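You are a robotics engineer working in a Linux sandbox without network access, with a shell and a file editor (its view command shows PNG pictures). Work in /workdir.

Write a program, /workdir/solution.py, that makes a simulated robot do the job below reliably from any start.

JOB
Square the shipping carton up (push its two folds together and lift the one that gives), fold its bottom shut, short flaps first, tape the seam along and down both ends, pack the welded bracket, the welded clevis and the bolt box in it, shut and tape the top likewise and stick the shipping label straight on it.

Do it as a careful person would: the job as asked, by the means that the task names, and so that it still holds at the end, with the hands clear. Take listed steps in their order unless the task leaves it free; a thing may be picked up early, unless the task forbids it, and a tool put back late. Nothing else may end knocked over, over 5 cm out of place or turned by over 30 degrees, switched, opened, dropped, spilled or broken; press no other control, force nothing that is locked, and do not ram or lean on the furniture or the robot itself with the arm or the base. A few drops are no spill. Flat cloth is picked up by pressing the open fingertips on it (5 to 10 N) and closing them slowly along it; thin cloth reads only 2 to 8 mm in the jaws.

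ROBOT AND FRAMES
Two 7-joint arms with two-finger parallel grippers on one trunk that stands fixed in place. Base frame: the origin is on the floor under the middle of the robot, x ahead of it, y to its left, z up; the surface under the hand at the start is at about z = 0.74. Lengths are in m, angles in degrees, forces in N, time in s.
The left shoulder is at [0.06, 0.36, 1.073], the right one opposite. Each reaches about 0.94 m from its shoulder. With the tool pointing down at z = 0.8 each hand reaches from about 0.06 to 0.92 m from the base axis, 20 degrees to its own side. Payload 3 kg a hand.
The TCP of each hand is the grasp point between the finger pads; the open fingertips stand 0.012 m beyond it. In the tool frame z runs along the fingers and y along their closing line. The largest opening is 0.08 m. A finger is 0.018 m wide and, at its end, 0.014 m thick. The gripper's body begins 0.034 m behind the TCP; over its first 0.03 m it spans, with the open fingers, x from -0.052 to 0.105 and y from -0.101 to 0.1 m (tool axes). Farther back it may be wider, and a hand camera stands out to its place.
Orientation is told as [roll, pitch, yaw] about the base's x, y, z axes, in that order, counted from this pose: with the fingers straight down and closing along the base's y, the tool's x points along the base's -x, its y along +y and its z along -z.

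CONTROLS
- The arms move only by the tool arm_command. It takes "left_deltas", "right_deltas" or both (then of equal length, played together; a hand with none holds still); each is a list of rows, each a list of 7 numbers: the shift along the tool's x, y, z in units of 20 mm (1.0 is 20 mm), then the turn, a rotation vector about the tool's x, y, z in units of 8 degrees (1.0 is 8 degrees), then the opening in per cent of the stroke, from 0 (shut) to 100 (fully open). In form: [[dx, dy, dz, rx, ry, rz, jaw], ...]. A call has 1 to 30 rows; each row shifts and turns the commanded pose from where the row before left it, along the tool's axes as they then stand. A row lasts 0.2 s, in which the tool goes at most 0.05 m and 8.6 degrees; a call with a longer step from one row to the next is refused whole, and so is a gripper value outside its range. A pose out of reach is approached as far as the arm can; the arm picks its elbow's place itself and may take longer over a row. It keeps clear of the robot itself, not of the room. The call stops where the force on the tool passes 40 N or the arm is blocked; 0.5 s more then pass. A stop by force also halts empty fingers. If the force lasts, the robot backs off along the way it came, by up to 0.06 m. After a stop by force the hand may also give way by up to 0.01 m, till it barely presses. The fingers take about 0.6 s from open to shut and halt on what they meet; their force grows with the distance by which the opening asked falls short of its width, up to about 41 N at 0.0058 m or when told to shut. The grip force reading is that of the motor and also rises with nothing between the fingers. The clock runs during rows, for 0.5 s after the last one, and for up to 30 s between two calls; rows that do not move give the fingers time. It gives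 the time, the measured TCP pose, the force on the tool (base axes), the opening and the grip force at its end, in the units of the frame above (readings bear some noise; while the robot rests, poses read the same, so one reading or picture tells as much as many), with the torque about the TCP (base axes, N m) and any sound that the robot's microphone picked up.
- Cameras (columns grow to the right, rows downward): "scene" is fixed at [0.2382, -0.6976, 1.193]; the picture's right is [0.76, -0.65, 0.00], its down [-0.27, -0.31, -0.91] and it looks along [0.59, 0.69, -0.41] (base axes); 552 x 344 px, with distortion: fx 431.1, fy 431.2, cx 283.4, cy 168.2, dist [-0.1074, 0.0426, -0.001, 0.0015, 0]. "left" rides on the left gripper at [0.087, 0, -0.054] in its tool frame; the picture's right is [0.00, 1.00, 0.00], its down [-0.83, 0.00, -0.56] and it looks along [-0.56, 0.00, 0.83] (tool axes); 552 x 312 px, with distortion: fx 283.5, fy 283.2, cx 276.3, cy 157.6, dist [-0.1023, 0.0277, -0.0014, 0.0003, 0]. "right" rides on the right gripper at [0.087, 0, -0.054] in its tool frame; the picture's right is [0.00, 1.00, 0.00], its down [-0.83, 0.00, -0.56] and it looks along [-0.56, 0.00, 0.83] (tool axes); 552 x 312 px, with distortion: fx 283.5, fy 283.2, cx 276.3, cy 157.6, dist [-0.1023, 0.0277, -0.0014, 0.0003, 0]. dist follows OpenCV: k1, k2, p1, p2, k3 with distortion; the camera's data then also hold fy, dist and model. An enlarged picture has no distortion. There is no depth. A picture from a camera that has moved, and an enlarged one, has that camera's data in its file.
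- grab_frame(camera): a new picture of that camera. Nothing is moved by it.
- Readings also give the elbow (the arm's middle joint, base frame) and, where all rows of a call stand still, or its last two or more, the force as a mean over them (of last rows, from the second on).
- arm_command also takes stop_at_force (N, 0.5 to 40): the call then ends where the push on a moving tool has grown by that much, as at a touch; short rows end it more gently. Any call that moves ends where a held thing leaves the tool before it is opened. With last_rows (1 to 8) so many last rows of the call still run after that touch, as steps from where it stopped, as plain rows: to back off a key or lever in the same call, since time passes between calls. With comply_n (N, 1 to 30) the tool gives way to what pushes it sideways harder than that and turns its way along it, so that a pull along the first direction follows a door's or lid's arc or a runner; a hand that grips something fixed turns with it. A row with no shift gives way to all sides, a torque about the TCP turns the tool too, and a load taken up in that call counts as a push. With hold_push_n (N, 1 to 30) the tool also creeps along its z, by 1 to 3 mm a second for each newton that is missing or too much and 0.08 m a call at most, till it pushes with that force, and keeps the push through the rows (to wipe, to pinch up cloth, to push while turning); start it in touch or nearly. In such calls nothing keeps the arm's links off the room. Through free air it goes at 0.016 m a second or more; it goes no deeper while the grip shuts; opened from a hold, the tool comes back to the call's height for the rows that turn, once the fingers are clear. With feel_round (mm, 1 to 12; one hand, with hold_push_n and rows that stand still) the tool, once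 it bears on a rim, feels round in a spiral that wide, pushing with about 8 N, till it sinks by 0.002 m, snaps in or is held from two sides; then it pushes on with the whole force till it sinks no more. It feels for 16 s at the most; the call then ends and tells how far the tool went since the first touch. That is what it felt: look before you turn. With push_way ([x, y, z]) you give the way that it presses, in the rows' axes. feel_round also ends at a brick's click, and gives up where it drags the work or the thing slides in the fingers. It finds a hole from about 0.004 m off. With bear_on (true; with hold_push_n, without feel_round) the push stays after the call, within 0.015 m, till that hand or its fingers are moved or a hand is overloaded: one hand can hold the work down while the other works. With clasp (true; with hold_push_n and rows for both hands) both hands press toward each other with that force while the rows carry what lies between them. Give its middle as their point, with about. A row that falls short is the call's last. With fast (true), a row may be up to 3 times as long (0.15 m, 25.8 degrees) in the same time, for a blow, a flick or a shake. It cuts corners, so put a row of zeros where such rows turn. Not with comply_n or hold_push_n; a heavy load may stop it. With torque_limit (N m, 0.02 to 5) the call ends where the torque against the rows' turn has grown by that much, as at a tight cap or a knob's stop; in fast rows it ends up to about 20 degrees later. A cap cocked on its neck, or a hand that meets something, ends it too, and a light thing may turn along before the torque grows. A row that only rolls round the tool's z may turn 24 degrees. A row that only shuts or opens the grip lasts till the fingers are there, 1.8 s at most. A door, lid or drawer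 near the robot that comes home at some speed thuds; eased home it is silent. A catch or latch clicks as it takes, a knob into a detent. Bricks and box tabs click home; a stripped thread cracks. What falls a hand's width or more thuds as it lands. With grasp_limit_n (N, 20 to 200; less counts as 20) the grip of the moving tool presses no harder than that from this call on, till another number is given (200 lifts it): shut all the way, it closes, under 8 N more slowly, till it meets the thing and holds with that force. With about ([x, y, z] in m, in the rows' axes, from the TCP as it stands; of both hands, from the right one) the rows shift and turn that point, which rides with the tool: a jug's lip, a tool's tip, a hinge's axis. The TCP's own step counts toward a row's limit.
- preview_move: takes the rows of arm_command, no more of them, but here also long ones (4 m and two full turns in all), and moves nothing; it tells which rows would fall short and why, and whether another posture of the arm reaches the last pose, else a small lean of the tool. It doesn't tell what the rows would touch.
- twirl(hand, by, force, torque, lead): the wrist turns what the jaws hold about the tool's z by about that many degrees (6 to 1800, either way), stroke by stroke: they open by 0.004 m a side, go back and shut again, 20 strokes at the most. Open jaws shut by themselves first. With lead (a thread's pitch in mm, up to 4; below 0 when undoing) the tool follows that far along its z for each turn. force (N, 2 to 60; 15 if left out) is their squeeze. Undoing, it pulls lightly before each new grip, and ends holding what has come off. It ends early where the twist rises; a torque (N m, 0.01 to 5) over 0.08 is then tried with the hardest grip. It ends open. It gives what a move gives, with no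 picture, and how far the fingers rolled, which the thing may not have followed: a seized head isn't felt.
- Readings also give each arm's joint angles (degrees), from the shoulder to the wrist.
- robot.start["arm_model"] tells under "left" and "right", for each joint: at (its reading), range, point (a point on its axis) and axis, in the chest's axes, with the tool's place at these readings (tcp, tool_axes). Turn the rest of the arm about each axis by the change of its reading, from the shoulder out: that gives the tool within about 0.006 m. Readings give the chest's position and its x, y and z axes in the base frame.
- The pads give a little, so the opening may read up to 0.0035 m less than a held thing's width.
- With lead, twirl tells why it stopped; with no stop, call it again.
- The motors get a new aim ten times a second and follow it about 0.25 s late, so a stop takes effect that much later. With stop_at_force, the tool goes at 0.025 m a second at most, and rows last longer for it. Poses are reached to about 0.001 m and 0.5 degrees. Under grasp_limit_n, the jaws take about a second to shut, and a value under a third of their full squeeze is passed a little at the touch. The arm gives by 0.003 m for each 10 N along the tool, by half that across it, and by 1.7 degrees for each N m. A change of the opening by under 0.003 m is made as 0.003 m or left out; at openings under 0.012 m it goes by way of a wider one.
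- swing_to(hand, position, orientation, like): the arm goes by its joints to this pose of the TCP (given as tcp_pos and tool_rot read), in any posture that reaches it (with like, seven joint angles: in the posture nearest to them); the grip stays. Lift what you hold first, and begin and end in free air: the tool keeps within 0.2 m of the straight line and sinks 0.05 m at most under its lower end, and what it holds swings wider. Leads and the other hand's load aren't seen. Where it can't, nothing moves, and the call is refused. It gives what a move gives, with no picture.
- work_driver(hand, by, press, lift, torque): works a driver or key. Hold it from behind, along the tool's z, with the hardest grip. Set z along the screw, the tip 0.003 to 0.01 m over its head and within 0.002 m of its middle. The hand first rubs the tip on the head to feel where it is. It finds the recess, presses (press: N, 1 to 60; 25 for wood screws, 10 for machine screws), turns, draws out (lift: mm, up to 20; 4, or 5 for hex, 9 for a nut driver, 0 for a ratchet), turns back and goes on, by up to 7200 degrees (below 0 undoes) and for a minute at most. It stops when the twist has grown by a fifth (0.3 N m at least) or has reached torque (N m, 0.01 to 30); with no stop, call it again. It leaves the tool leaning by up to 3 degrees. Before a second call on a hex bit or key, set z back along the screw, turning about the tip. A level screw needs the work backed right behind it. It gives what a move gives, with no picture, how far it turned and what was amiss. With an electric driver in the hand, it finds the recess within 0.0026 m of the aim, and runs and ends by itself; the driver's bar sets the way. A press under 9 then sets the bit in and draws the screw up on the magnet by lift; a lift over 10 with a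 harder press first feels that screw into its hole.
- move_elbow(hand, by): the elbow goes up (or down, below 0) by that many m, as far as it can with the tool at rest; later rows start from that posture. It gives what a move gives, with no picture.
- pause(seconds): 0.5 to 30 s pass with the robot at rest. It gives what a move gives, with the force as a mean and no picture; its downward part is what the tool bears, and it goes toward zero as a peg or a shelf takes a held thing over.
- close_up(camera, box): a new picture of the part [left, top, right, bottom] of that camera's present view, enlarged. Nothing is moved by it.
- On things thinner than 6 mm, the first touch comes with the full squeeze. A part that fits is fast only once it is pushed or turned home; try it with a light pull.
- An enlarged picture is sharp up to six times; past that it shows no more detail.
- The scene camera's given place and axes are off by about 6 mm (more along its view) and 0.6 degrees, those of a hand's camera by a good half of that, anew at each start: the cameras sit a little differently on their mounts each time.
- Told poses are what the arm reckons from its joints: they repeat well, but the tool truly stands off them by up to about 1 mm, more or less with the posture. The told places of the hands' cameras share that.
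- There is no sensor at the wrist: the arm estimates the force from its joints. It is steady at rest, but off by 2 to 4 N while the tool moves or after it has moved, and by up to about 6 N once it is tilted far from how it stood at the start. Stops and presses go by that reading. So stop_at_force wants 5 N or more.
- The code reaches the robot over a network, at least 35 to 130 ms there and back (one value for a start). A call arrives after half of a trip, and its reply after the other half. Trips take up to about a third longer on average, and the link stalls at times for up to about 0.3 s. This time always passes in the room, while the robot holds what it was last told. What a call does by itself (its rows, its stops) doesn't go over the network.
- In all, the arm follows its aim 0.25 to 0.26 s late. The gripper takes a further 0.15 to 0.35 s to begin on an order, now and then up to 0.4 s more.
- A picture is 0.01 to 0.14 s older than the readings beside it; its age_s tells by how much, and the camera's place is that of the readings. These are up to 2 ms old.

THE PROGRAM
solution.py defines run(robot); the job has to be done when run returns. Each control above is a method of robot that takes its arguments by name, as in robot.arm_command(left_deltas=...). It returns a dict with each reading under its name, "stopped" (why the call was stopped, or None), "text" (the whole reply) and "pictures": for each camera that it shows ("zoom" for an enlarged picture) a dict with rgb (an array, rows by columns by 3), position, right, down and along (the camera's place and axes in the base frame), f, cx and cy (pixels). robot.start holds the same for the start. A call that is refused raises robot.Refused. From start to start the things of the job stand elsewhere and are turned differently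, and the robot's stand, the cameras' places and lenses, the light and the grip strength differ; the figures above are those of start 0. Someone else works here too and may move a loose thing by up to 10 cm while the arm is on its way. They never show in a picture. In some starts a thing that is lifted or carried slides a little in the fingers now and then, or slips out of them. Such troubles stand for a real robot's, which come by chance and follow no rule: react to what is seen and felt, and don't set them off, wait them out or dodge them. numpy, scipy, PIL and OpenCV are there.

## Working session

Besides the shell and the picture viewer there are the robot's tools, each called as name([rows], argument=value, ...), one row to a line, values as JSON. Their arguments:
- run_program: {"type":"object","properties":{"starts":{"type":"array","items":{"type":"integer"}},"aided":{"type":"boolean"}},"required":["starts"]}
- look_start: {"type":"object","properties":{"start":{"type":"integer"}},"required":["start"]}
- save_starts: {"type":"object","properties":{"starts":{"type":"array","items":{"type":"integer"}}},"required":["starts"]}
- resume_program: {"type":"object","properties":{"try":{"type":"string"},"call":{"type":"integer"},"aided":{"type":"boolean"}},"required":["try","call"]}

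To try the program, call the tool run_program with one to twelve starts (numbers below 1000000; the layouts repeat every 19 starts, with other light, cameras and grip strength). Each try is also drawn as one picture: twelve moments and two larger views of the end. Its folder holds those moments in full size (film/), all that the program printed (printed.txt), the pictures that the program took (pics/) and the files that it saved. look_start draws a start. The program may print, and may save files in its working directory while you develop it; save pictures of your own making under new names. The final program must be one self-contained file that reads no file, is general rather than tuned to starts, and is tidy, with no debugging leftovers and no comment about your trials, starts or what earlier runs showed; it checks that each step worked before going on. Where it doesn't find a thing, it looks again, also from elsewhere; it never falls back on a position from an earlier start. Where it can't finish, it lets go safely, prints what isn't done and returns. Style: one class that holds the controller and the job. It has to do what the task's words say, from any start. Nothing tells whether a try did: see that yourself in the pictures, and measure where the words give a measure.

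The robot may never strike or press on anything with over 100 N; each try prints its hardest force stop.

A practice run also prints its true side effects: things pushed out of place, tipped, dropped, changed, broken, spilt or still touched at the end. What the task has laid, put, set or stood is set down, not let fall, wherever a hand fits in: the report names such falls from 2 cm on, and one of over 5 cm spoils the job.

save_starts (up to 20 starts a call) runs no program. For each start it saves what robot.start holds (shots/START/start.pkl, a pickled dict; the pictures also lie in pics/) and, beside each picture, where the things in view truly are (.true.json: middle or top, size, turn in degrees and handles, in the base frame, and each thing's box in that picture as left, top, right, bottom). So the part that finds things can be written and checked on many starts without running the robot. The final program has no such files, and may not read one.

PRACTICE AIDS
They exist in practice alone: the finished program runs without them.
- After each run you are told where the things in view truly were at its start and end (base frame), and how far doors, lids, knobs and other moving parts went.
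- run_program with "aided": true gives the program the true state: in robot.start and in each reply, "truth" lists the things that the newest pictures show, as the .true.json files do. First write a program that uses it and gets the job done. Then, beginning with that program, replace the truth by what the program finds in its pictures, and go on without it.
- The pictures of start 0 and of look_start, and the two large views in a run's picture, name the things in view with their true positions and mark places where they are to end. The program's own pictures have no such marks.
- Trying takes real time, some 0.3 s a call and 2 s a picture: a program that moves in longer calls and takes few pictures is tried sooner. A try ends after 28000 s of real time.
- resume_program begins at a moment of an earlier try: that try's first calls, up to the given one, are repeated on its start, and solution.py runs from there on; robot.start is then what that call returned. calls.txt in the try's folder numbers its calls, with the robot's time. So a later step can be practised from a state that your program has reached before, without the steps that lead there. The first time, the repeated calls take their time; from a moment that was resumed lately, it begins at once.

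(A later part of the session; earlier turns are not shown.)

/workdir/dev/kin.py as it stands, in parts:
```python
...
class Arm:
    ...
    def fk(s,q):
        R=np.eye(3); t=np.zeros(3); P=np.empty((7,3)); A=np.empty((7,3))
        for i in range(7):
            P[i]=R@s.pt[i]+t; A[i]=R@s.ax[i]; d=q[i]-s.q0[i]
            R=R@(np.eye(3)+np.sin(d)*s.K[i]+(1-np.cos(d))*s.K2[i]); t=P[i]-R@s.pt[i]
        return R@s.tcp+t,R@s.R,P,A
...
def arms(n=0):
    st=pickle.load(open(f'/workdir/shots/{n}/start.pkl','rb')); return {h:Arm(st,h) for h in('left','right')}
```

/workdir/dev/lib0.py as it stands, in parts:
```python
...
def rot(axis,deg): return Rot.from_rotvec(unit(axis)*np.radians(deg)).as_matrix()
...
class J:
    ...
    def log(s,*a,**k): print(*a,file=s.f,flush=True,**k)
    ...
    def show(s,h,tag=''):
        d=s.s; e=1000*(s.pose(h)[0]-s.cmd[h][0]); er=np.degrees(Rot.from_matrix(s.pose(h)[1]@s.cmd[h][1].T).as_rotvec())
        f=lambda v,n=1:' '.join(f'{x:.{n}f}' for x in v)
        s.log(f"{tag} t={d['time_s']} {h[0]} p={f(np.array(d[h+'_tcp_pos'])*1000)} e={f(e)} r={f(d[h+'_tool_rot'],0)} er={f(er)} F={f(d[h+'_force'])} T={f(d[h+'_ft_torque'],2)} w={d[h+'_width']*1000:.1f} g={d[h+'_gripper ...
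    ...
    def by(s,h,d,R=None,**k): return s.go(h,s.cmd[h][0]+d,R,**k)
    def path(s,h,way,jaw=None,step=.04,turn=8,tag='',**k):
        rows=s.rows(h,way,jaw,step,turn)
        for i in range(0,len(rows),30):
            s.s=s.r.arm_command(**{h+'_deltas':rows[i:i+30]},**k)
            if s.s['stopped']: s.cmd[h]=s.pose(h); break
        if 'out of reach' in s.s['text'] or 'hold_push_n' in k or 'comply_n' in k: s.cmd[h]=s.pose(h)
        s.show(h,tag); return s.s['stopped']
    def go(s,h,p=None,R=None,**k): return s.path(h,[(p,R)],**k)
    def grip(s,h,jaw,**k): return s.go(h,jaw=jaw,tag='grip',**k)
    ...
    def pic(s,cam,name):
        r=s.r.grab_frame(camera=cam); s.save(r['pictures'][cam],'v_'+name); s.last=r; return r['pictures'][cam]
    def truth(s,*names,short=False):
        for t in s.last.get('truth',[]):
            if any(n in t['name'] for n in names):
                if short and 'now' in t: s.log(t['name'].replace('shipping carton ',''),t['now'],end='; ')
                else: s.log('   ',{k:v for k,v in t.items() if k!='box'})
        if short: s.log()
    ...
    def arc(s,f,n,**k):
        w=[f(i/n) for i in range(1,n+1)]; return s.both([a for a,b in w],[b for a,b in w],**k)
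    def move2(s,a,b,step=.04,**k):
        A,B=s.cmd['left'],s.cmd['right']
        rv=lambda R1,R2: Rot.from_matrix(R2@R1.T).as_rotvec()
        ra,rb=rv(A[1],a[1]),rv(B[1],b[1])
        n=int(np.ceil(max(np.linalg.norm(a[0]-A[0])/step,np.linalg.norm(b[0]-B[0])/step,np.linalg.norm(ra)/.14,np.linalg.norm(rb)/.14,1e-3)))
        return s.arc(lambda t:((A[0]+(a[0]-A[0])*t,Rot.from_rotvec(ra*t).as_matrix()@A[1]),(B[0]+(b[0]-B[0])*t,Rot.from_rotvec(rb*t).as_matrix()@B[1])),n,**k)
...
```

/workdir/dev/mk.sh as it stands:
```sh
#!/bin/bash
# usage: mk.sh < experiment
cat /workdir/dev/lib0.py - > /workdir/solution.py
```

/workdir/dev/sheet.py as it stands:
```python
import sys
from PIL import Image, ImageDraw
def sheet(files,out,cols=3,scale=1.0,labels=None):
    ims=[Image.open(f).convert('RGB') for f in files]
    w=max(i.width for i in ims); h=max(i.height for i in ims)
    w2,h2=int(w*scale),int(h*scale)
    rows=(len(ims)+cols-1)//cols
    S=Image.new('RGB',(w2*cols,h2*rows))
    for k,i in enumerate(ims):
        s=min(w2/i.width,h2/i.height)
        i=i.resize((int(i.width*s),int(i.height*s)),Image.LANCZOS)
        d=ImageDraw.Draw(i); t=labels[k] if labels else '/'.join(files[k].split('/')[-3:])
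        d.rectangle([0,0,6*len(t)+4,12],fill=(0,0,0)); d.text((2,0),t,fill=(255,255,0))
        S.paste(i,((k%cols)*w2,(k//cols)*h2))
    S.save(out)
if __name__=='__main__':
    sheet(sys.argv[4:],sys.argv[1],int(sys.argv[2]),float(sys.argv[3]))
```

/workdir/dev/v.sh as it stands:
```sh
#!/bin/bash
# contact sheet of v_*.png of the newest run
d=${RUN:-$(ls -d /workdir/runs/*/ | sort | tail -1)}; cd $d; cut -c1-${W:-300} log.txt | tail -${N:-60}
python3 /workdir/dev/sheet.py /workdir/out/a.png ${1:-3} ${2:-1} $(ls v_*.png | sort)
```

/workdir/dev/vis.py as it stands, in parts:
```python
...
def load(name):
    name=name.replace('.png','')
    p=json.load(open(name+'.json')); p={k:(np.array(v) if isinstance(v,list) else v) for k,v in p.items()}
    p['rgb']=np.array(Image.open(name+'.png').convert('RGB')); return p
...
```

resume_program(try="runs/024_start0", call=69, aided=true)

```text
start 0: the program ran to its end; ended at 110 s after 20 calls; force stops 0; side effects: dp carton back bottom is still touched; dp carton front bottom is still touched; picture: runs/025_start0/film.png
truly, at the start (base frame, m): shipping carton middle [0.73, -0.075, 0.742], turned -90.0 degrees; welded bracket middle [0.712, 0.127, 0.759], turned -101.0 degrees; shipping carton inside top [0.685, -0.075, 0.818], turned -90.0 degrees; welded clevis middle [0.706, 0.284, 0.759], turned 32.0 degrees; bolt box middle [0.587, 0.106, 0.756], turned 147.0 degrees; shipping label middle [0.82, 0.14, 0.815], turned -90.0 degrees; shipping carton back bottom flap middle [0.641, -0.225, 0.751], turned to 0.0 degrees (shut 90.0, open 0.0); shipping carton right bottom flap middle [0.645, -0.26, 0.744], turned to -0.0 degrees (shut 90.0, open 0.0); shipping carton back wall middle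 [0.73, -0.225, 0.751], turned to 178.0 degrees (shut 90.0, open 0.0); shipping carton right wall middle [0.73, -0.26, 0.744], turned to 2.0 degrees (shut 90.0, open 0.0); shipping carton front bottom flap middle [0.641, -0.075, 0.742], turned to 0.0 degrees (shut 90.0, open 0.0); shipping carton left bottom flap middle [0.645, -0.04, 0.748], turned to 0.0 degrees (shut 90.0, open 0.0); shipping carton back top flap middle [0.819, -0.225, 0.751], turned to 0.0 degrees (shut 90.0, open 0.0); shipping carton right top flap middle [0.815, -0.26, 0.744], turned to -0.0 degrees (shut 90.0, open 0.0); label feeder middle [0.846, 0.14, 0.777], turned -90.0 degrees; shipping carton left wall middle [0.73, -0.04, 0.748], turned to 2.0 degrees (shut 90.0, open 0.0)
truly, at the end (base frame, m): shipping carton middle [0.664, -0.25, 0.871], turned -1.0 degrees; welded clevis middle [0.706, 0.284, 0.759], turned 32.0 degrees; bolt box middle [0.58, 0.118, 0.756], turned 147.0 degrees; shipping carton front bottom flap middle [0.664, -0.245, 0.959], turned to 3.7 degrees (shut 90.0, open 0.0); shipping carton back bottom flap middle [0.666, -0.097, 0.956], turned to 3.7 degrees (shut 90.0, open 0.0); shipping carton back wall middle [0.666, -0.096, 0.867], turned to 90.1 degrees (shut 90.0, open 0.0); shipping carton left bottom flap middle [0.58, -0.17, 0.943], turned to 44.1 degrees (shut 90.0, open 0.0); shipping carton left wall middle [0.553, -0.171, 0.869], turned to 89.9 degrees (shut 90.0, open 0.0); shipping carton front top flap middle [0.664, -0.251, 0.782], turned to 1.0 degrees (shut 90.0, open 0.0); shipping carton left top flap middle [0.553, -0.173, 0.784], turned to 0.0 degrees (shut 90.0, open 0.0); red tape gun middle [0.744, -0.456, 0.769], turned 10.0 degrees
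truly, parts that move: shipping carton back bottom flap turns from 90 (shut) to 0 (open) degrees: 0 at the start, -0.1 to 3.7 on the way, 3.7 at the end; shipping carton right bottom flap turns from 90 (shut) to 0 (open) degrees: -0 at the start, -0 to 86.7 on the way, 45 at the end; shipping carton back wall turns from 90 (shut) to 0 (open) degrees: 178 at the start, 87.8 to 178 on the way, 90.1 at the end; shipping carton right wall turns from 90 (shut) to 0 (open) degrees: 2 at the start, 2 to 92.2 on the way, 89.9 at the end; shipping carton front bottom flap turns from 90 (shut) to 0 (open) degrees: 0 at the start, -0.1 to 3.7 on the way, 3.7 at the end; shipping carton left bottom flap turns from 90 (shut) to 0 (open) degrees: 0 at the start, 0 to 84.9 on the way, 44.1 at the end; shipping carton back top flap turns from 90 (shut) to 0 (open) degrees: 0 at the start, 0 to 1.8 on the way, 0.9 at the end; shipping carton right top flap turns from 90 (shut) to 0 (open) degrees: -0 at the start, -0 to -0 on the way, 0 at the end
```

```bash
cd /workdir; dev/v.sh 3 0.8
```

```text
{'name': 'shipping carton', 'centre': [0.577, -0.174, 0.866], 'size': [0.22, 0.101, 0.004], 'yaw': -89.0, 'tilt': 90, 'foot_top_z': [0.816, 0.917]}
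pinch t=92.6 r p=578.6 -168.3 970.3 e=-0.9 0.7 -1.7 r=0 0 90 er=-0.3 0.1 0.1 F=0.0 -0.5 0.7 T=0.21 0.12 0.15 w=3.1 g=41.1 q=-24 11 45 124 -11 49 -62
yaw t=96.2 r p=652.9 -243.1 970.9 e=-1.6 0.9 -1.1 r=0 0 -180 er=-0.2 -0.2 -0.0 F=-1.0 0.3 1.0 T=0.00 0.03 0.12 w=3.1 g=40.9 q=-36 24 51 112 -23 54 -153
{'name': 'shipping carton', 'centre': [0.659, -0.244, 0.867], 'size': [0.22, 0.101, 0.004], 'yaw': 0.0, 'tilt': 90, 'foot_top_z': [0.816, 0.917]}
front bottom flap -0.0; left bottom flap 43.9; right bottom flap 44.9; back bottom flap -0.1; left wall 86.3; right wall 86.3; back wall 93.7; front top flap 0.9; left top flap 0.0; 
{'name': 'shipping carton', 'centre': [0.659, -0.244, 0.866], 'size': [0.22, 0.101, 0.004], 'yaw': 0.0, 'tilt': 90, 'foot_top_z': [0.816, 0.917]}
 t=104.3 l p=653.7 -40.1 971.3 e=-0.8 -0.7 -0.7 r=-0 -40 -90 er=0.2 0.1 -0.1 F=-3.3 1.6 0.6 T=-0.04 -0.35 0.12 w=80.0 g=0.0 q=-12 39 48 102 15 32 -77
 t=104.3 r p=653.5 -296.7 972.2 e=-1.0 1.9 0.2 r=0 -40 90 er=0.0 0.2 0.0 F=-0.3 -0.9 0.5 T=0.19 0.07 -0.01 w=79.7 g=0.1 q=-48 25 48 115 28 53 -110
5 [-5.9, 13.0, 0.2] [2.7, -13.1, 0.5]  front bottom flap 3.6; back bottom flap 3.6; left bottom flap 44.0; right bottom flap 45.0; 
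10 [-7.2, 21.7, 0.1] [3.7, -22.3, 0.4]  front bottom flap 3.7; back bottom flap 3.7; left bottom flap 44.1; right bottom flap 45.0; 
15 [-7.8, 31.7, -0.6] [3.1, -32.0, 0.9]  front bottom flap 3.7; back bottom flap 3.7; left bottom flap 44.1; right bottom flap 45.0; 
{'name': 'shipping carton', 'centre': [0.664, -0.25, 0.871], 'size': [0.22, 0.101, 0.004], 'yaw': -1.0, 'tilt': 91, 'foot_top_z': [0.82, 0.921]}
```

View /workdir/out/a.png

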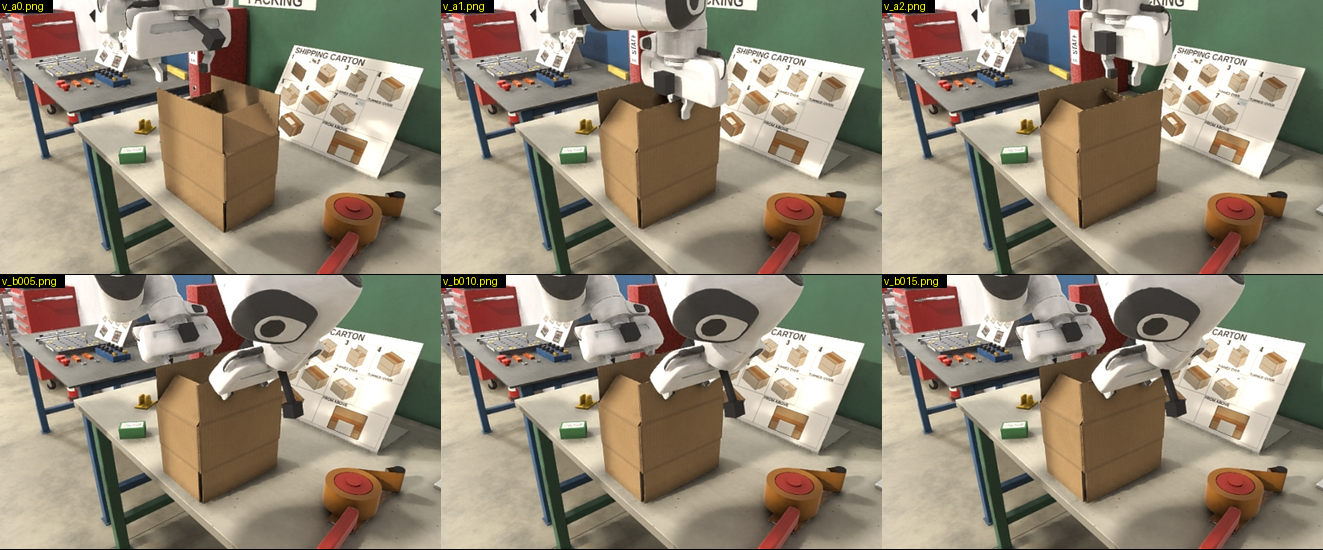

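```bash
cd /workdir
python3 - <<'E'
import json,glob,pickle
for n in range(19):
    T={}
    for f in glob.glob(f'shots/{n}/pics/*.true.json'):
        d=json.load(open(f)); d=d if isinstance(d,list) else d.get('things',d)
        for t in d: T[t['name']]=t
    g=lambda k:(lambda t:'%4.0f %4.0f %4.0f'%(t.get('centre',t.get('top'))[0]*1e3,t.get('centre',t.get('top'))[1]*1e3,t['yaw']) if t else '   -    -    -')(T.get(k))
    st=pickle.load(open(f'shots/{n}/start.pkl','rb'))
    print('%2d'%n,' | '.join(g(k) for k in['shipping carton','label feeder','red tape gun','welded bracket','welded clevis','bolt box']),st['chest position'])
E
```

```text
 0  730  -75  -90 |  846  140  -90 |    -    -    - |  712  127 -101 |  706  284   32 |  587  106  147 [0.0001, 0.0, 1.0731]
 1  743  -88  -95 |    -    -    - |    -    -    - |  848  288  -32 |  751  363 -174 |  693  172  154 [-0.0001, 0.0, 1.073]
 2  779 -292 -101 |  846  -60  -90 |    -    -    - |  726  -62 -101 |  606   76  -38 |  615  -74   27 [0.0001, 0.0001, 1.0729]
 3  730 -175  -90 |    -    -    - |    -    -    - |  704   -8  169 |  646  166    1 |  571   69  -69 [0.0, -0.0, 1.073]
 4  697 -172  -73 |  766   50 -118 |    -    -    - |  654  191  -88 |  767  252 -128 |  582   13  -92 [-0.0002, 0.0002, 1.0732]
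 5  713 -323  -73 |    -    -    - |    -    -    - |  687 -113   -3 |  780   83  149 |  718  -15  123 [0.0, -0.0, 1.073]
 6  675 -211 -101 |  854  -28 -109 |    -    -    - |  672  165 -119 |  675   -2   35 |  816  178  114 [-0.0001, -0.0, 1.073]
 7  695 -197  -79 |    -    -    - |    -    -    - |  691  170  160 |  806  173 -112 |  676   48  170 [-0.0001, -0.0, 1.0729]
 8  722  -87  -84 |  825  131 -124 |    -    -    - |  773  327   53 |  590   60  172 |  649  181  -57 [0.0, -0.0001, 1.0731]
 9  730 -225  -90 |  846  -10  -90 |    -    -    - |  693  -57 -128 |  646  134 -104 |  768  122  112 [0.0, -0.0001, 1.073]
10  767 -165 -101 |  846   40  -90 |    -    -    - |  672   54  148 |  577  120 -111 |  811  175   39 [0.0, 0.0002, 1.073]
11  738 -197 -110 |  877   46  -93 |    -    -    - |  693    2 -113 |  763  276   50 |  689  154  -27 [0.0001, 0.0, 1.0728]
12  780 -225  -90 |  896  -10  -90 |  794 -606   10 |  704  -79 -180 |  716  167   44 |  774   29 -138 [0.0, -0.0001, 1.0729]
13  713 -200  -62 |  800   67  -60 |    -    -    - |  622   31 -163 |  607  265  123 |  594  161   81 [-0.0002, 0.0001, 1.0729]
14  730 -175  -90 |  846   40  -90 |    -    -    - |  719  241   88 |  661  150   22 |  608    6  144 [-0.0001, -0.0, 1.0731]
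15  694 -212  -58 |  818   29  -75 |    -    -    - |  615   70    7 |  659  -15 -131 |  833  200   26 [0.0001, 0.0002, 1.0729]
16  730 -225  -90 |    -    -    - |    -    -    - |  730   77  176 |  765  165  121 |  585   34  146 [0.0002, -0.0001, 1.0731]
17  669 -227  -54 |    -    -    - |  738 -644   26 |  828  159  144 |  702   40    2 |  612  -38  111 [-0.0001, 0.0, 1.0731]
18  730 -275  -90 |  846  -60  -90 |  744 -656   10 |  638 -130 -179 |  626   86 -176 |  709  -48  -74 [0.0001, -0.0002, 1.0729]
```

```bash
cd /workdir; python3 - <<'E'
import sys; sys.path.insert(0,'dev')
from kin import *
np.set_printoptions(precision=3,suppress=True,linewidth=160)
A=arms(0)
for h,a in A.items():
    print(h,np.degrees(a.lim).round().tolist()); p,R,P,X=a.fk(a.q0); print(np.c_[P,X]); print(p)
E
grep -h " q=" runs/0{19,2}*/log.txt | sed 's/.* \([lr]\) p=\([^=]*\) e=.* r=\([^=]*\) er=.* q=\([-0-9 ]*\).*/\1 | \2 | \3 | \4/' | awk 'NR%4==0' | head -30
```

```text
left [[-164.0, 164.0], [-99.0, 99.0], [-164.0, 164.0], [6.0, 174.0], [-164.0, 164.0], [-33.0, 179.0], [-209.0, 119.0]]
[[ 0.06   0.36   1.073  0.     0.    -1.   ]
 [ 0.06   0.36   1.073  0.09   0.996  0.   ]
 [ 0.102  0.356  1.386 -0.134  0.012 -0.991]
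 [ 0.183  0.343  1.375  0.163  0.987 -0.01 ]
 [ 0.536  0.283  1.215 -0.795  0.137  0.591]
 [ 0.536  0.283  1.215  0.17   0.985  0.   ]
 [ 0.623  0.268  1.108  0.002 -0.     1.   ]]
[0.623 0.268 1.008]
right [[-164.0, 164.0], [-99.0, 99.0], [-164.0, 164.0], [6.0, 174.0], [-164.0, 164.0], [-33.0, 179.0], [-209.0, 119.0]]
[[ 0.06  -0.36   1.073  0.     0.     1.   ]
 [ 0.06  -0.36   1.073 -0.149  0.989  0.   ]
 [ 0.102 -0.354  1.386  0.133  0.02   0.991]
 [ 0.182 -0.335  1.375 -0.23   0.973  0.011]
 [ 0.539 -0.249  1.237  0.818  0.199 -0.54 ]
 [ 0.539 -0.249  1.237 -0.237  0.971 -0.   ]
 [ 0.625 -0.228  1.13  -0.    -0.    -1.   ]]
[ 0.625 -0.228  1.03 ]
r | 653.7 -297.7 825.9 | -56 -32 128 | -65 64 66 125 55 8 -191
r | 653.4 -297.5 914.3 | -56 -32 128 | -70 50 73 130 58 12 -182
r | 663.6 -297.4 867.6 | 56 -32 52 | -31 56 32 81 21 89 -79
r | 653.5 -296.7 972.2 | 0 -40 90 | -48 25 48 115 28 53 -110
```

```bash
cd /workdir; cat > dev/coll.py <<'E'
import sys; sys.path.insert(0,'/workdir/dev')
from kin import *
from lib0 import rpy,rot,frame,unit
np.set_printoptions(precision=3,suppress=True,linewidth=160)
HAND=[([0,y,z],.022) for y in np.linspace(-.08,.08,7) for z in(-.055,-.085)]+[([.087,0,-.054],.02),([.05,0,-.08],.012),([-.04,0,-.06],.016),([0,0,-.125],.047),([0,0,-.16],.05)]
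def spheres(a,q):
    p,R,P,X=a.fk(q); S=[(p+R@np.array(c),r) for c,r in HAND]
    j7=p-R[:,2]*.207
    S+=[(j7,.052),(j7-R[:,2]*.03,.045),((j7+P[5])/2,.052),(P[5],.058)]
    el=P[3]; fa=P[4]-X[4]*np.sign(X[4]@(P[4]-el))*.384
    S+=[(fa+(P[4]-fa)*t,.062) for t in(0,.15,.3,.45)]+[(fa+(P[4]-fa)*t+X[5]*s*.04,.045) for t in(.6,.75,.9,1) for s in(1,-1)]+[(el,.085)]
    return np.array([c for c,r in S]),np.array([r for c,r in S])
def gap(A,B): return (np.linalg.norm(A[0][:,None]-B[0][None],axis=2)-A[1][:,None]-B[1][None]).min()
def ik(a,p,R,q=None,j3=45):
    q=(a.q0 if q is None else q).copy(); p0,Ra=a.fk(q)[:2]; rv=Rot.from_matrix(Ra.T@R).as_rotvec(); n=int(max(1,np.linalg.norm(p-p0)/.08,np.linalg.norm(rv)/.3)); mid=a.lim.mean(1); half=np.ptp(a.lim,axis=1)/2
    for i in list(range(1,n+1))+[n]*2:
        pt,Rt=p0+(p-p0)*i/n,Ra@Rot.from_rotvec(rv*i/n).as_matrix()
        for k in range(14):
            pp,RR,P,A=a.fk(q); e=np.r_[pt-pp,.3*Rot.from_matrix(Rt@RR.T).as_rotvec()]
            J=np.r_[np.cross(A,pp-P).T,.3*A.T]; Ji=J.T@np.linalg.inv(J@J.T+2e-4*np.eye(6))
            g=-.3*((q-mid)/half)**7; g[2]+=.3*(np.radians(j3)-q[2]); g*=k<9
            d=Ji@e+g-Ji@(J@g); d*=min(1,.3/max(abs(d).max(),1e-9)); q=np.clip(q+d,a.lim[:,0]+.02,a.lim[:,1]-.02)
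    return q,np.linalg.norm(e)
A=arms(0); L,Rr=A['left'],A['right']
def dq(q): return ' '.join('%4d'%v for v in np.degrees(q))
def az(a): return np.array([np.cos(np.radians(a)),np.sin(np.radians(a)),0])
UP=np.array([0,0,1.])
def hand(cam_az,lean):
    x=az(cam_az); z=-UP; R=np.column_stack([x,np.cross(z,x),z]); return rot(np.cross(UP,x),lean)@R
E
cat > /tmp/t.py <<'E'
from coll import *
for yc in(-.15,-.26):
  for a in(0,-15,-25):
    for lean in(0,15,25):
        c=np.array([.65,yc,.913]); out=[]
        for s,h in((-.02,.05),(.045,-.02)):
            Q=[]
            for arm,sg,caz in((L,-1,a+115),(Rr,1,a-65)):
                R=hand(caz,lean); f=c+az(a)*sg*(.11-s)+UP*h; y=R[:,1]*np.sign(R[:,1]@az(a))*sg
                q,e=ik(arm,f+y*.047-R[:,2]*.012,R); Q.append((q,e))
            out.append('gap %.3f e %.3f %.3f j4 %d %d'%(gap(spheres(L,Q[0][0]),spheres(Rr,Q[1][0])),Q[0][1],Q[1][1],np.degrees(Q[0][0][3]),np.degrees(Q[1][0][3])))
        print(yc,a,lean,*out,'|',dq(Q[0][0]),'|',dq(Q[1][0]))
E
cd dev; python3 /tmp/t.py 2>&1 || PYTHONPATH=. python3 /tmp/t.py
```

```text
Traceback (most recent call last):
  File "/tmp/t.py", line 1, in <module>
    from coll import *
ModuleNotFoundError: No module named 'coll'Traceback (most recent call last):
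  File "/tmp/t.py", line 1, in <module>
    from coll import *
  File "/workdir/dev/coll.py", line 3, in <module>
    from lib0 import rpy,rot,frame,unit
  File "/workdir/dev/lib0.py", line 1, in <module>
    import numpy as np, pickle, json, cv2
ModuleNotFoundError: No module named 'cv2'
```

```bash
cd /workdir; cat >> dev/lib0.py <<'E'
UP=np.array([0,0,1.])
def az(a): return np.array([np.cos(np.radians(a)),np.sin(np.radians(a)),0])
def hand(cam_az,lean=0):
    x=az(cam_az); return rot(np.cross(UP,x),lean)@np.column_stack([x,np.cross(-UP,x),-UP])
def touch(R,point,m,side=0,half=.04):
    """TCP such that the fingertip(s) just touch a plane through point with outer normal m"""
    n=R.T@m; c=np.array([-.009*np.tanh(n[0]*8),side*(half+.007)-(.007*np.tanh(n[1]*8) if side else 0),.012]); return point-R@c,R
class Box:
    def __init__(s,c,a,zw): s.c=np.array([c[0],c[1],zw]); s.a=a; s.e1=az(a); s.e2=az(a+90)
    def at(s,x,y,h=0): return s.c+s.e1*x+s.e2*y+UP*(.051+h)
    def short(s,sg,th,r=.05,off=0,lean=15,g=22,lat=.012):
        t=np.radians(th); n=s.e1*sg; m=n*np.cos(t)+UP*np.sin(t); d=-n*np.sin(t)+UP*np.cos(t); R=hand(s.a+g-90*sg,lean)
        return touch(R,s.at(sg*.108,sg*lat,-.004)+r*d+m*(.002+off),m,-np.sign(R[:,1]@n))
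    def long(s,sg,th,r=.055,off=0,lean=50,x=0):
        t=np.radians(th); n=s.e2*sg; m=n*np.cos(t)+UP*np.sin(t); d=-n*np.sin(t)+UP*np.cos(t)
        return touch(hand(s.a+90*sg,lean),s.at(x,sg*.073)+r*d+m*(.002+off),m)
def up(P,h): return P[0]+UP*h,P[1]
def boxof(j,zw=.866):
    f=j.T(''); a=(f['yaw']+90)%180-90; n=az(a+90); c=np.array(f['centre']); return Box(c+n*.0735*(1 if (np.array([.65,-.17,0])-c)@n>0 else -1),a,zw)
E
dev/mk.sh <<'E'
def run(robot):
    j=J(robot); show=j.show; j.show=lambda *a:None
    c=np.array([.6545,-.169]); j.jaw={'left':100,'right':40}
    def F(tag,*n):
        j.log(tag,j.s['left_force'],j.s['right_force'],j.s['stopped'] or '','REACH' if 'reach' in j.s['text'] else '',end=' '); j.pic('scene',tag); j.truth(*(n or ['bottom flap']),short=True)
    j.move2((np.array([.6,.1,1.08]),hand(100,15)),(np.array([c[0]-.075,c[1],1.05]),hand(-90)))
    j.go('right',[c[0]-.076,c[1],.972]); j.grip('right',0)
    p,R=j.cmd['right']; c3=np.r_[c,p[2]]
    j.path('right',[(c3+rot([0,0,1],a)@(p-c3),rot([0,0,1],a)@R) for a in np.arange(5,71,5)])
    j.grip('right',60); j.by('right',[0,0,.07]); F('a0','wall'); j.log(j.T(''))
    B=boxof(j); j.log(B.c,B.a); j.jaw={'left':100,'right':100}
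    S=lambda *a,**k:(B.short(-1,*a,**k),B.short(1,*a,**k))
    j.move2(*[up(P,.06) for P in S(0,off=.012)]); j.move2(*S(0,off=.012),step=.02); show('left'); show('right'); F('a1')
    j.move2(*S(0,off=.002),step=.01); th0=0
    for th in(30,60,90,120):
        j.arc(lambda t:S(th0+(th-th0)*t),6); th0=th; F('b%03d'%th)
    j.arc(lambda t:S(120-70*t,off=.004*t),8); j.move2(*[up(P,.07) for P in S(50,off=.004)]); F('c0','flap','wall'); j.log(j.T(''))
    B=boxof(j); R=hand(B.a-90)
    j.move2(up(B.long(1,0,off=.06,lean=55),.08),(B.at(0,-.04,.11),R)); j.move2(B.long(1,0,off=.015,lean=55),(B.at(0,-.04,.06),R))
    j.go('right',B.at(0,-.04,.012-.002),step=.008); F('c1')
    th0=0; j.go('left',*B.long(1,0,off=.002,lean=55))
    for th in(15,40,70):
        j.path('left',[B.long(1,t,lean=55) for t in np.linspace(th0,th,6)[1:]]); th0=th; F('d%03d'%th)
        if j.s['stopped']: return
    j.by('right',[0,0,.1],step=.02); F('e0'); j.log(j.T(''))
E
```

```text
(no output)
```

resume_program(try="runs/023_start0", call=59, aided=true)

```text
start 0: the program ran to its end; ended at 116 s after 35 calls; force stops 1, the hardest at 40 N; side effects: dp carton back bottom is still touched; picture: runs/026_start0/film.png
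truly, at the start (base frame, m): shipping carton middle [0.73, -0.075, 0.742], turned -90.0 degrees; welded bracket middle [0.712, 0.127, 0.759], turned -101.0 degrees; shipping carton inside top [0.685, -0.075, 0.818], turned -90.0 degrees; welded clevis middle [0.706, 0.284, 0.759], turned 32.0 degrees; bolt box middle [0.587, 0.106, 0.756], turned 147.0 degrees; shipping label middle [0.82, 0.14, 0.815], turned -90.0 degrees; shipping carton back bottom flap middle [0.641, -0.225, 0.751], turned to 0.0 degrees (shut 90.0, open 0.0); shipping carton right bottom flap middle [0.645, -0.26, 0.744], turned to -0.0 degrees (shut 90.0, open 0.0); shipping carton back wall middle [0.73, -0.225, 0.751], turned to 178.0 degrees (shut 90.0, open 0.0); shipping carton right wall middle [0.73, -0.26, 0.744], turned to 2.0 degrees (shut 90.0, open 0.0); shipping carton front bottom flap middle [0.641, -0.075, 0.742], turned to 0.0 degrees (shut 90.0, open 0.0); shipping carton left bottom flap middle [0.645, -0.04, 0.748], turned to 0.0 degrees (shut 90.0, open 0.0); shipping carton back top flap middle [0.819, -0.225, 0.751], turned to 0.0 degrees (shut 90.0, open 0.0); shipping carton right top flap middle [0.815, -0.26, 0.744], turned to -0.0 degrees (shut 90.0, open 0.0); label feeder middle [0.846, 0.14, 0.777], turned -90.0 degrees; shipping carton left wall middle [0.73, -0.04, 0.748], turned to 2.0 degrees (shut 90.0, open 0.0)
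truly, at the end (base frame, m): shipping carton middle [0.68, -0.331, 0.866], turned -12.0 degrees; welded bracket middle [0.712, 0.127, 0.759], turned -101.0 degrees; shipping carton inside top [0.695, -0.255, 0.911], turned -12.0 degrees; welded clevis middle [0.706, 0.284, 0.759], turned 32.0 degrees; bolt box middle [0.58, 0.118, 0.756], turned 147.0 degrees; shipping label middle [0.82, 0.14, 0.815], turned -90.0 degrees; shipping carton back bottom flap middle [0.716, -0.182, 0.955], turned to 1.5 degrees (shut 90.0, open 0.0); shipping carton back wall middle [0.717, -0.181, 0.866], turned to 92.2 degrees (shut 90.0, open 0.0); shipping carton front bottom flap middle [0.68, -0.33, 0.955], turned to 0.5 degrees (shut 90.0, open 0.0); shipping carton right bottom flap middle [0.773, -0.27, 0.927], turned to 68.4 degrees (shut 90.0, open 0.0); shipping carton left bottom flap middle [0.605, -0.237, 0.948], turned to 25.5 degrees (shut 90.0, open 0.0); shipping carton right wall middle [0.808, -0.279, 0.866], turned to 87.8 degrees (shut 90.0, open 0.0); shipping carton back top flap middle [0.717, -0.181, 0.778], turned to -0.7 degrees (shut 90.0, open 0.0); shipping carton left wall middle [0.589, -0.233, 0.866], turned to 87.8 degrees (shut 90.0, open 0.0); shipping carton left top flap middle [0.589, -0.233, 0.782], turned to 0.0 degrees (shut 90.0, open 0.0); shipping carton front top flap middle [0.68, -0.329, 0.778], turned to 2.0 degrees (shut 90.0, open 0.0)
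truly, parts that move: shipping carton back bottom flap turns from 90 (shut) to 0 (open) degrees: 0 at the start, -3.6 to 4.9 on the way, 1.5 at the end; shipping carton right bottom flap turns from 90 (shut) to 0 (open) degrees: -0 at the start, -0 to 125.6 on the way, 68.4 at the end; shipping carton back wall turns from 90 (shut) to 0 (open) degrees: 178 at the start, 87 to 178 on the way, 92.2 at the end; shipping carton right wall turns from 90 (shut) to 0 (open) degrees: 2 at the start, 2 to 93 on the way, 87.8 at the end; shipping carton front bottom flap turns from 90 (shut) to 0 (open) degrees: 0 at the start, -7.8 to 0.5 on the way, 0.5 at the end; shipping carton left bottom flap turns from 90 (shut) to 0 (open) degrees: 0 at the start, 0 to 49.9 on the way, 25.5 at the end; shipping carton back top flap turns from 90 (shut) to 0 (open) degrees: 0 at the start, -0.7 to 1.8 on the way, -0.7 at the end; shipping carton right top flap turns from 90 (shut) to 0 (open) degrees: -0 at the start, -0 to -0 on the way, 0 at the end
```

```bash
cd /workdir; dev/v.sh 4 0.7
```

```text
a0 [-1.8, 1.6, 0.7] [-0.1, -1.0, -0.3]   left wall 78.4; right wall 78.4; back wall 101.6; 
{'name': 'shipping carton', 'centre': [0.628, -0.24, 0.866], 'size': [0.22, 0.101, 0.004], 'yaw': -20.0, 'tilt': 90, 'foot_top_z': [0.816, 0.917]}
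[ 0.6531 -0.1709  0.866 ] -20.0
 t=90.0 l p=479.0 -129.7 971.8 e=0.0 0.0 0.0 r=0 -15 -88 er=0.0 0.0 0.0 F=0.1 3.0 1.2 T=-0.29 -0.06 -0.06 w=80.0 g=0.1 q=-2 28 54 113 -20 39 -28 stops so far: 1, the hardest at 40 N stopped in row 4 (right hand): the force on the tool passed its limit at 40 N (the readings are from after the stop); 
 t=90.0 r p=823.8 -212.9 1000.6 e=0.0 0.0 0.0 r=2 -15 91 er=0.0 0.0 0.0 F=0.1 -2.2 6.0 T=0.17 0.43 0.10 w=79.7 g=0.5 q=-10 55 35 52 -13 78 -77 stops so far: 1, the hardest at 40 N stopped in row 4 (right hand): the force on the tool passed its limit at 40 N (the readings are from after the stop); th
a1 [0.1, 3.0, 1.2] [0.1, -2.2, 6.0] stopped in row 4 (right hand): the force on the tool passed its limit at 40 N (the readings are from after the stop); the commanded pose is now the measured one  right bottom flap 0.1; left bottom flap 0.0; back bottom flap 0.0; front bottom flap 0.0; 
b030 [-4.9, 1.8, 0.2] [2.6, -0.3, 1.3]   right bottom flap 66.0; back bottom flap -1.5; left bottom flap 10.1; front bottom flap 0.0; 
b060 [-6.5, 3.7, 1.3] [2.5, -2.4, 6.8]   right bottom flap 53.1; back bottom flap -2.1; left bottom flap 20.4; front bottom flap -2.2; 
b090 [-9.4, 4.0, 2.7] [2.0, -0.1, 11.3]   right bottom flap 77.0; back bottom flap -1.0; left bottom flap 35.2; front bottom flap -4.8; 
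b120 [-13.4, 1.5, 29.1] [3.4, 1.7, 11.4]   right bottom flap 125.5; back bottom flap -3.6; left bottom flap 36.4; front bottom flap -7.7; 
c0 [0.1, 1.4, -0.5] [-0.9, -0.8, -0.6]   back bottom flap -1.3; right bottom flap 73.0; front bottom flap -1.5; left bottom flap 17.1; back wall 93.0; right wall 87.0; left wall 87.0; left top flap 0.0; front top flap 0.2; 
{'name': 'shipping carton', 'centre': [0.718, -0.294, 0.866], 'size': [0.22, 0.101, 0.004], 'yaw': -12.0, 'tilt': 90, 'foot_top_z': [0.816, 0.917]}
c1 [-4.3, 0.9, 2.3] [1.2, -1.2, 14.5]   back bottom flap -1.5; front bottom flap -1.5; right bottom flap 117.4; left bottom flap 47.3; 
d015 [-1.0, 13.2, 2.8] [-0.6, -10.3, 14.1]   back bottom flap 4.8; front bottom flap -1.5; right bottom flap 118.6; left bottom flap 48.7; 
d040 [-3.1, 6.1, -2.3] [-0.3, -6.6, 9.3]  REACH back bottom flap 1.6; right bottom flap 89.8; front bottom flap 0.2; left bottom flap 49.8; 
d070 [-1.2, 7.7, -2.5] [-3.0, -8.4, 10.2]  REACH back bottom flap 1.6; right bottom flap 89.9; front bottom flap 0.4; left bottom flap 49.9; 
e0 [-4.2, 0.6, 2.0] [-0.9, 1.8, 0.0]   back bottom flap 1.5; front bottom flap 0.5; right bottom flap 68.4; left bottom flap 25.5; 
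{'name': 'shipping carton', 'centre': [0.68, -0.331, 0.866], 'size': [0.22, 0.101, 0.004], 'yaw': -12.0, 'tilt': 90, 'foot_top_z': [0.816, 0.917]}
```

View /workdir/out/a.png

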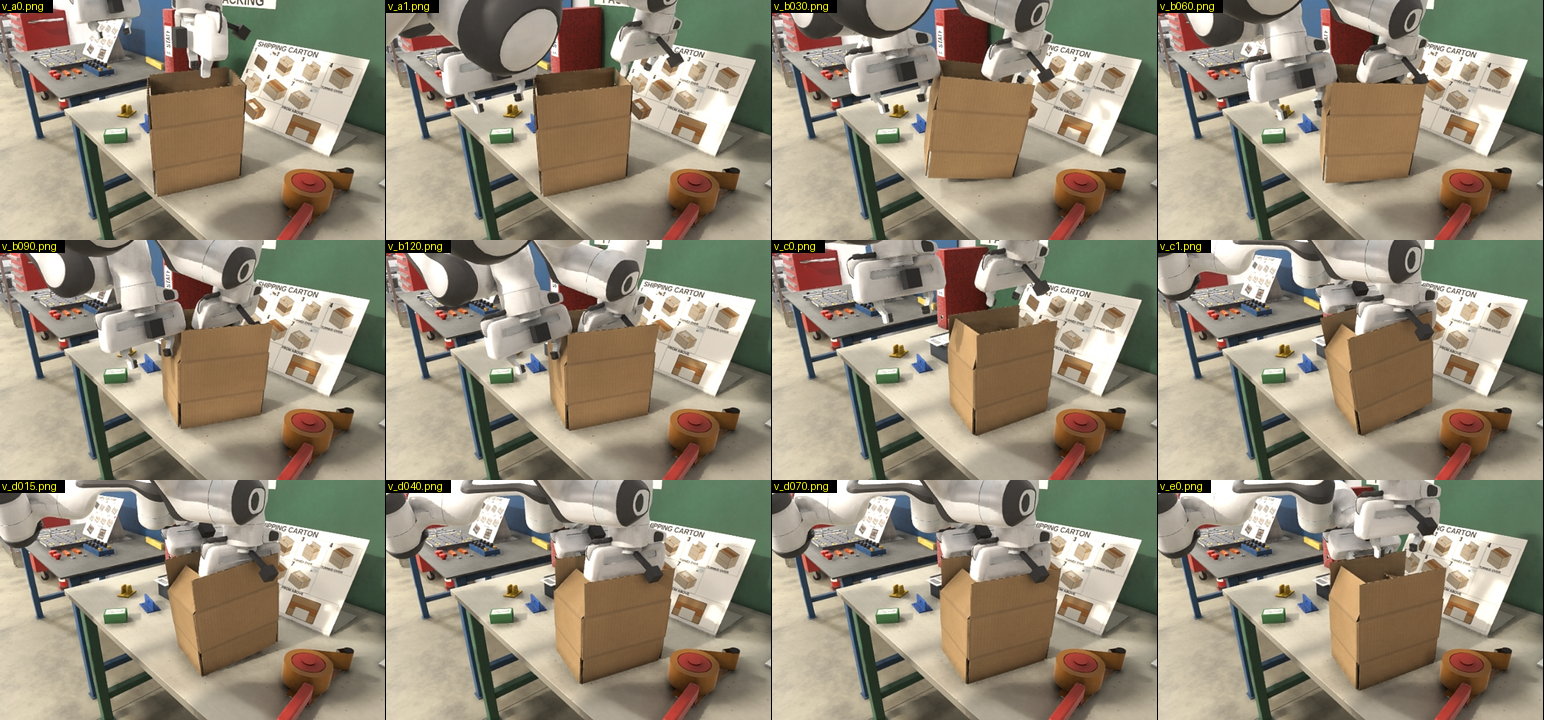

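```bash
cd /workdir
dev/mk.sh <<'E'
def run(robot):
    j=J(robot); show=j.show; j.show=lambda *a:None
    c=np.array([.6525,-.169]); j.jaw={'left':100,'right':100}
    def F(tag,*n):
        j.log(tag,j.s['left_force'],j.s['right_force'],j.s['stopped'] or '','REACH' if 'reach' in j.s['text'] else '',end=' '); j.pic('scene',tag); j.truth(*(n or ['bottom flap']),short=True)
        if j.s['stopped']: raise SystemExit
    B=Box(c,-90,.866)
    S=lambda *a,**k:(B.short(-1,*a,lean=0,lat=0,**k),B.short(1,*a,lean=0,lat=0,**k))
    j.move2(*[up(P,.08) for P in S(0,off=.015)]); j.move2(*S(0,off=.015),step=.02); show('left'); show('right'); F('a1')
    j.move2(*S(0,off=.002),step=.01); th0=0
    for th in(45,90,120):
        j.arc(lambda t:S(th0+(th-th0)*t),8); th0=th; F('b%03d'%th)
    j.arc(lambda t:S(120-65*t,off=.004*t),8); j.move2(*[up(P,.08) for P in S(55,off=.004)]); F('c0','bottom flap','wall'); j.log(j.T(''))
    j.jaw['right']=40
    j.move2((np.array([.6,.1,1.08]),hand(100,15)),(np.array([c[0]-.075,c[1],1.05]),hand(-90)))
    j.go('right',[c[0]-.074,c[1],.972]); j.grip('right',0)
    p,R=j.cmd['right']; c3=np.r_[c,p[2]]
    j.path('right',[(c3+rot([0,0,1],a)@(p-c3),rot([0,0,1],a)@R) for a in np.arange(5,71,5)])
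    j.grip('right',60); j.by('right',[0,0,.07]); F('c1','wall'); j.log(j.T(''))
    B=boxof(j); R=hand(B.a-90); j.log(B.c,B.a); j.jaw['right']=100
    j.move2(up(B.long(1,0,off=.06,lean=55),.08),(B.at(0,-.04,.11),R)); j.move2(B.long(1,0,off=.015,lean=55),(B.at(0,-.04,.06),R))
    j.go('right',B.at(0,-.04,.012-.002),step=.008); F('c2')
    th0=0; j.go('left',*B.long(1,0,off=.002,lean=55))
    for th in(15,40,70):
        j.path('left',[B.long(1,t,lean=55) for t in np.linspace(th0,th,6)[1:]]); th0=th; F('d%03d'%th)
    j.by('right',[0,0,.1],step=.02); F('e0'); j.log(j.T(''))
E
sed -i 's/if j.s\[.stopped.\]: raise SystemExit/assert not j.s["stopped"]/' solution.py
```

```text
(no output)
```

resume_program(try="runs/023_start0", call=59, aided=true)

```text
start 0: the program ran to its end; ended at 118 s after 33 calls; force stops 0; side effects: none; picture: runs/027_start0/film.png
truly, at the start (base frame, m): shipping carton middle [0.73, -0.075, 0.742], turned -90.0 degrees; welded bracket middle [0.712, 0.127, 0.759], turned -101.0 degrees; shipping carton inside top [0.685, -0.075, 0.818], turned -90.0 degrees; welded clevis middle [0.706, 0.284, 0.759], turned 32.0 degrees; bolt box middle [0.587, 0.106, 0.756], turned 147.0 degrees; shipping label middle [0.82, 0.14, 0.815], turned -90.0 degrees; shipping carton back bottom flap middle [0.641, -0.225, 0.751], turned to 0.0 degrees (shut 90.0, open 0.0); shipping carton right bottom flap middle [0.645, -0.26, 0.744], turned to -0.0 degrees (shut 90.0, open 0.0); shipping carton back wall middle [0.73, -0.225, 0.751], turned to 178.0 degrees (shut 90.0, open 0.0); shipping carton right wall middle [0.73, -0.26, 0.744], turned to 2.0 degrees (shut 90.0, open 0.0); shipping carton front bottom flap middle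 [0.641, -0.075, 0.742], turned to 0.0 degrees (shut 90.0, open 0.0); shipping carton left bottom flap middle [0.645, -0.04, 0.748], turned to 0.0 degrees (shut 90.0, open 0.0); shipping carton back top flap middle [0.819, -0.225, 0.751], turned to 0.0 degrees (shut 90.0, open 0.0); shipping carton right top flap middle [0.815, -0.26, 0.744], turned to -0.0 degrees (shut 90.0, open 0.0); label feeder middle [0.846, 0.14, 0.777], turned -90.0 degrees; shipping carton left wall middle [0.73, -0.04, 0.748], turned to 2.0 degrees (shut 90.0, open 0.0)
truly, at the end (base frame, m): shipping carton middle [0.592, -0.301, 0.866], turned -20.0 degrees; shipping carton inside top [0.619, -0.229, 0.911], turned -20.0 degrees; welded clevis middle [0.706, 0.284, 0.759], turned 32.0 degrees; bolt box middle [0.58, 0.118, 0.756], turned 147.0 degrees; shipping carton back bottom flap middle [0.651, -0.159, 0.955], turned to -0.7 degrees (shut 90.0, open 0.0); shipping carton back wall middle [0.651, -0.159, 0.866], turned to 92.6 degrees (shut 90.0, open 0.0); shipping carton right bottom flap middle [0.696, -0.256, 0.932], turned to 60.2 degrees (shut 90.0, open 0.0); shipping carton front bottom flap middle [0.593, -0.301, 0.955], turned to 0.8 degrees (shut 90.0, open 0.0); shipping carton left bottom flap middle [0.546, -0.204, 0.934], turned to 56.9 degrees (shut 90.0, open 0.0); shipping carton right wall middle [0.727, -0.268, 0.866], turned to 87.4 degrees (shut 90.0, open 0.0); shipping carton left wall middle [0.517, -0.192, 0.866], turned to 87.4 degrees (shut 90.0, open 0.0); shipping carton back top flap middle [0.651, -0.158, 0.778], turned to -1.4 degrees (shut 90.0, open 0.0); shipping carton right top flap middle [0.727, -0.268, 0.781], turned to 0.2 degrees (shut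 90.0, open 0.0); shipping carton left top flap middle [0.517, -0.192, 0.781], turned to 0.0 degrees (shut 90.0, open 0.0); shipping carton front top flap middle [0.594, -0.297, 0.778], turned to 6.0 degrees (shut 90.0, open 0.0); red tape gun middle [0.744, -0.456, 0.769], turned 10.0 degrees
truly, parts that move: shipping carton back bottom flap turns from 90 (shut) to 0 (open) degrees: 0 at the start, -1.5 to 13.6 on the way, -0.7 at the end; shipping carton right bottom flap turns from 90 (shut) to 0 (open) degrees: -0 at the start, -0 to 116.9 on the way, 60.2 at the end; shipping carton back wall turns from 90 (shut) to 0 (open) degrees: 178 at the start, 89.9 to 178 on the way, 92.6 at the end; shipping carton right wall turns from 90 (shut) to 0 (open) degrees: 2 at the start, 2 to 90.1 on the way, 87.4 at the end; shipping carton front bottom flap turns from 90 (shut) to 0 (open) degrees: 0 at the start, -1.7 to 4.4 on the way, 0.8 at the end; shipping carton left bottom flap turns from 90 (shut) to 0 (open) degrees: 0 at the start, 0 to 110.8 on the way, 56.9 at the end; shipping carton back top flap turns from 90 (shut) to 0 (open) degrees: 0 at the start, -1.4 to 1.8 on the way, -1.4 at the end; shipping carton right top flap turns from 90 (shut) to 0 (open) degrees: -0 at the start, -0 to 0.2 on the way, 0.2 at the end
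```

```bash
cd /workdir; dev/v.sh 4 0.65
```

```text
 t=79.5 l p=640.4 9.4 975.0 e=-0.2 -0.0 -0.0 r=0 -0 -158 er=-0.0 0.1 -0.2 F=-0.6 1.7 0.3 T=-0.13 -0.08 0.04 w=80.0 g=0.1 q=-12 41 54 92 -36 66 -107
 t=79.5 r p=663.6 -346.8 974.7 e=-0.8 0.6 -0.3 r=-0 0 22 er=-0.1 0.1 -0.1 F=-0.2 0.1 1.0 T=0.05 0.01 0.13 w=80.0 g=0.1 q=-26 18 29 113 -11 52 -13
a1 [-0.6, 1.7, 0.3] [-0.2, 0.1, 1.0]   right bottom flap -0.0; left bottom flap 0.0; front bottom flap 0.1; back bottom flap 0.0; 
b045 [-1.7, 8.3, 1.3] [0.1, -6.8, 0.1]   right bottom flap 45.0; left bottom flap 45.6; front bottom flap 0.1; back bottom flap 0.0; 
b090 [-0.4, 5.2, 3.3] [-1.3, -3.9, 3.5]   right bottom flap 88.4; left bottom flap 88.0; front bottom flap -1.3; back bottom flap -1.5; 
b120 [2.1, 2.7, 8.9] [-3.2, 1.0, 2.2]   right bottom flap 116.9; left bottom flap 110.8; front bottom flap -1.7; back bottom flap -1.5; 
c0 [-0.8, 1.1, 0.1] [0.9, -0.4, -0.2]   left bottom flap 56.9; right bottom flap 60.2; front bottom flap -1.5; back bottom flap -1.5; right wall 87.7; left wall 87.7; back wall 92.3; 
{'name': 'shipping carton', 'centre': [0.577, -0.164, 0.866], 'size': [0.22, 0.101, 0.004], 'yaw': -91.0, 'tilt': 90, 'foot_top_z': [0.816, 0.917]}
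c1 [-0.6, 2.5, 0.1] [-1.0, -0.5, -0.2]   right wall 87.0; left wall 87.0; back wall 93.0; 
{'name': 'shipping carton', 'centre': [0.622, -0.237, 0.866], 'size': [0.22, 0.101, 0.004], 'yaw': -20.0, 'tilt': 90, 'foot_top_z': [0.816, 0.917]}
[ 0.6471 -0.1679  0.866 ] -20.0
c2 [-5.6, -0.1, 1.2] [-1.8, 0.3, 2.6]   back bottom flap -1.4; front bottom flap -1.0; right bottom flap 89.3; left bottom flap 89.2; 
d015 [-4.6, 3.1, 3.0] [-1.9, -2.1, 3.1]   back bottom flap 10.2; front bottom flap -1.0; left bottom flap 89.0; right bottom flap 89.0; 
d040 [-4.8, 7.0, 2.9] [-2.4, -4.0, 4.5]   back bottom flap 13.6; front bottom flap -1.0; right bottom flap 92.4; left bottom flap 92.3; 
d070 [-1.9, 13.1, 13.8] [-2.9, -5.3, 2.4]   back bottom flap 13.1; left bottom flap 88.0; right bottom flap 88.1; front bottom flap 4.4; 
e0 [-3.9, 0.6, 1.7] [0.6, 0.3, -0.8]   back bottom flap -0.7; right bottom flap 60.2; front bottom flap 0.8; left bottom flap 56.9; 
{'name': 'shipping carton', 'centre': [0.592, -0.301, 0.866], 'size': [0.22, 0.101, 0.004], 'yaw': -20.0, 'tilt': 90, 'foot_top_z': [0.816, 0.917]}
```

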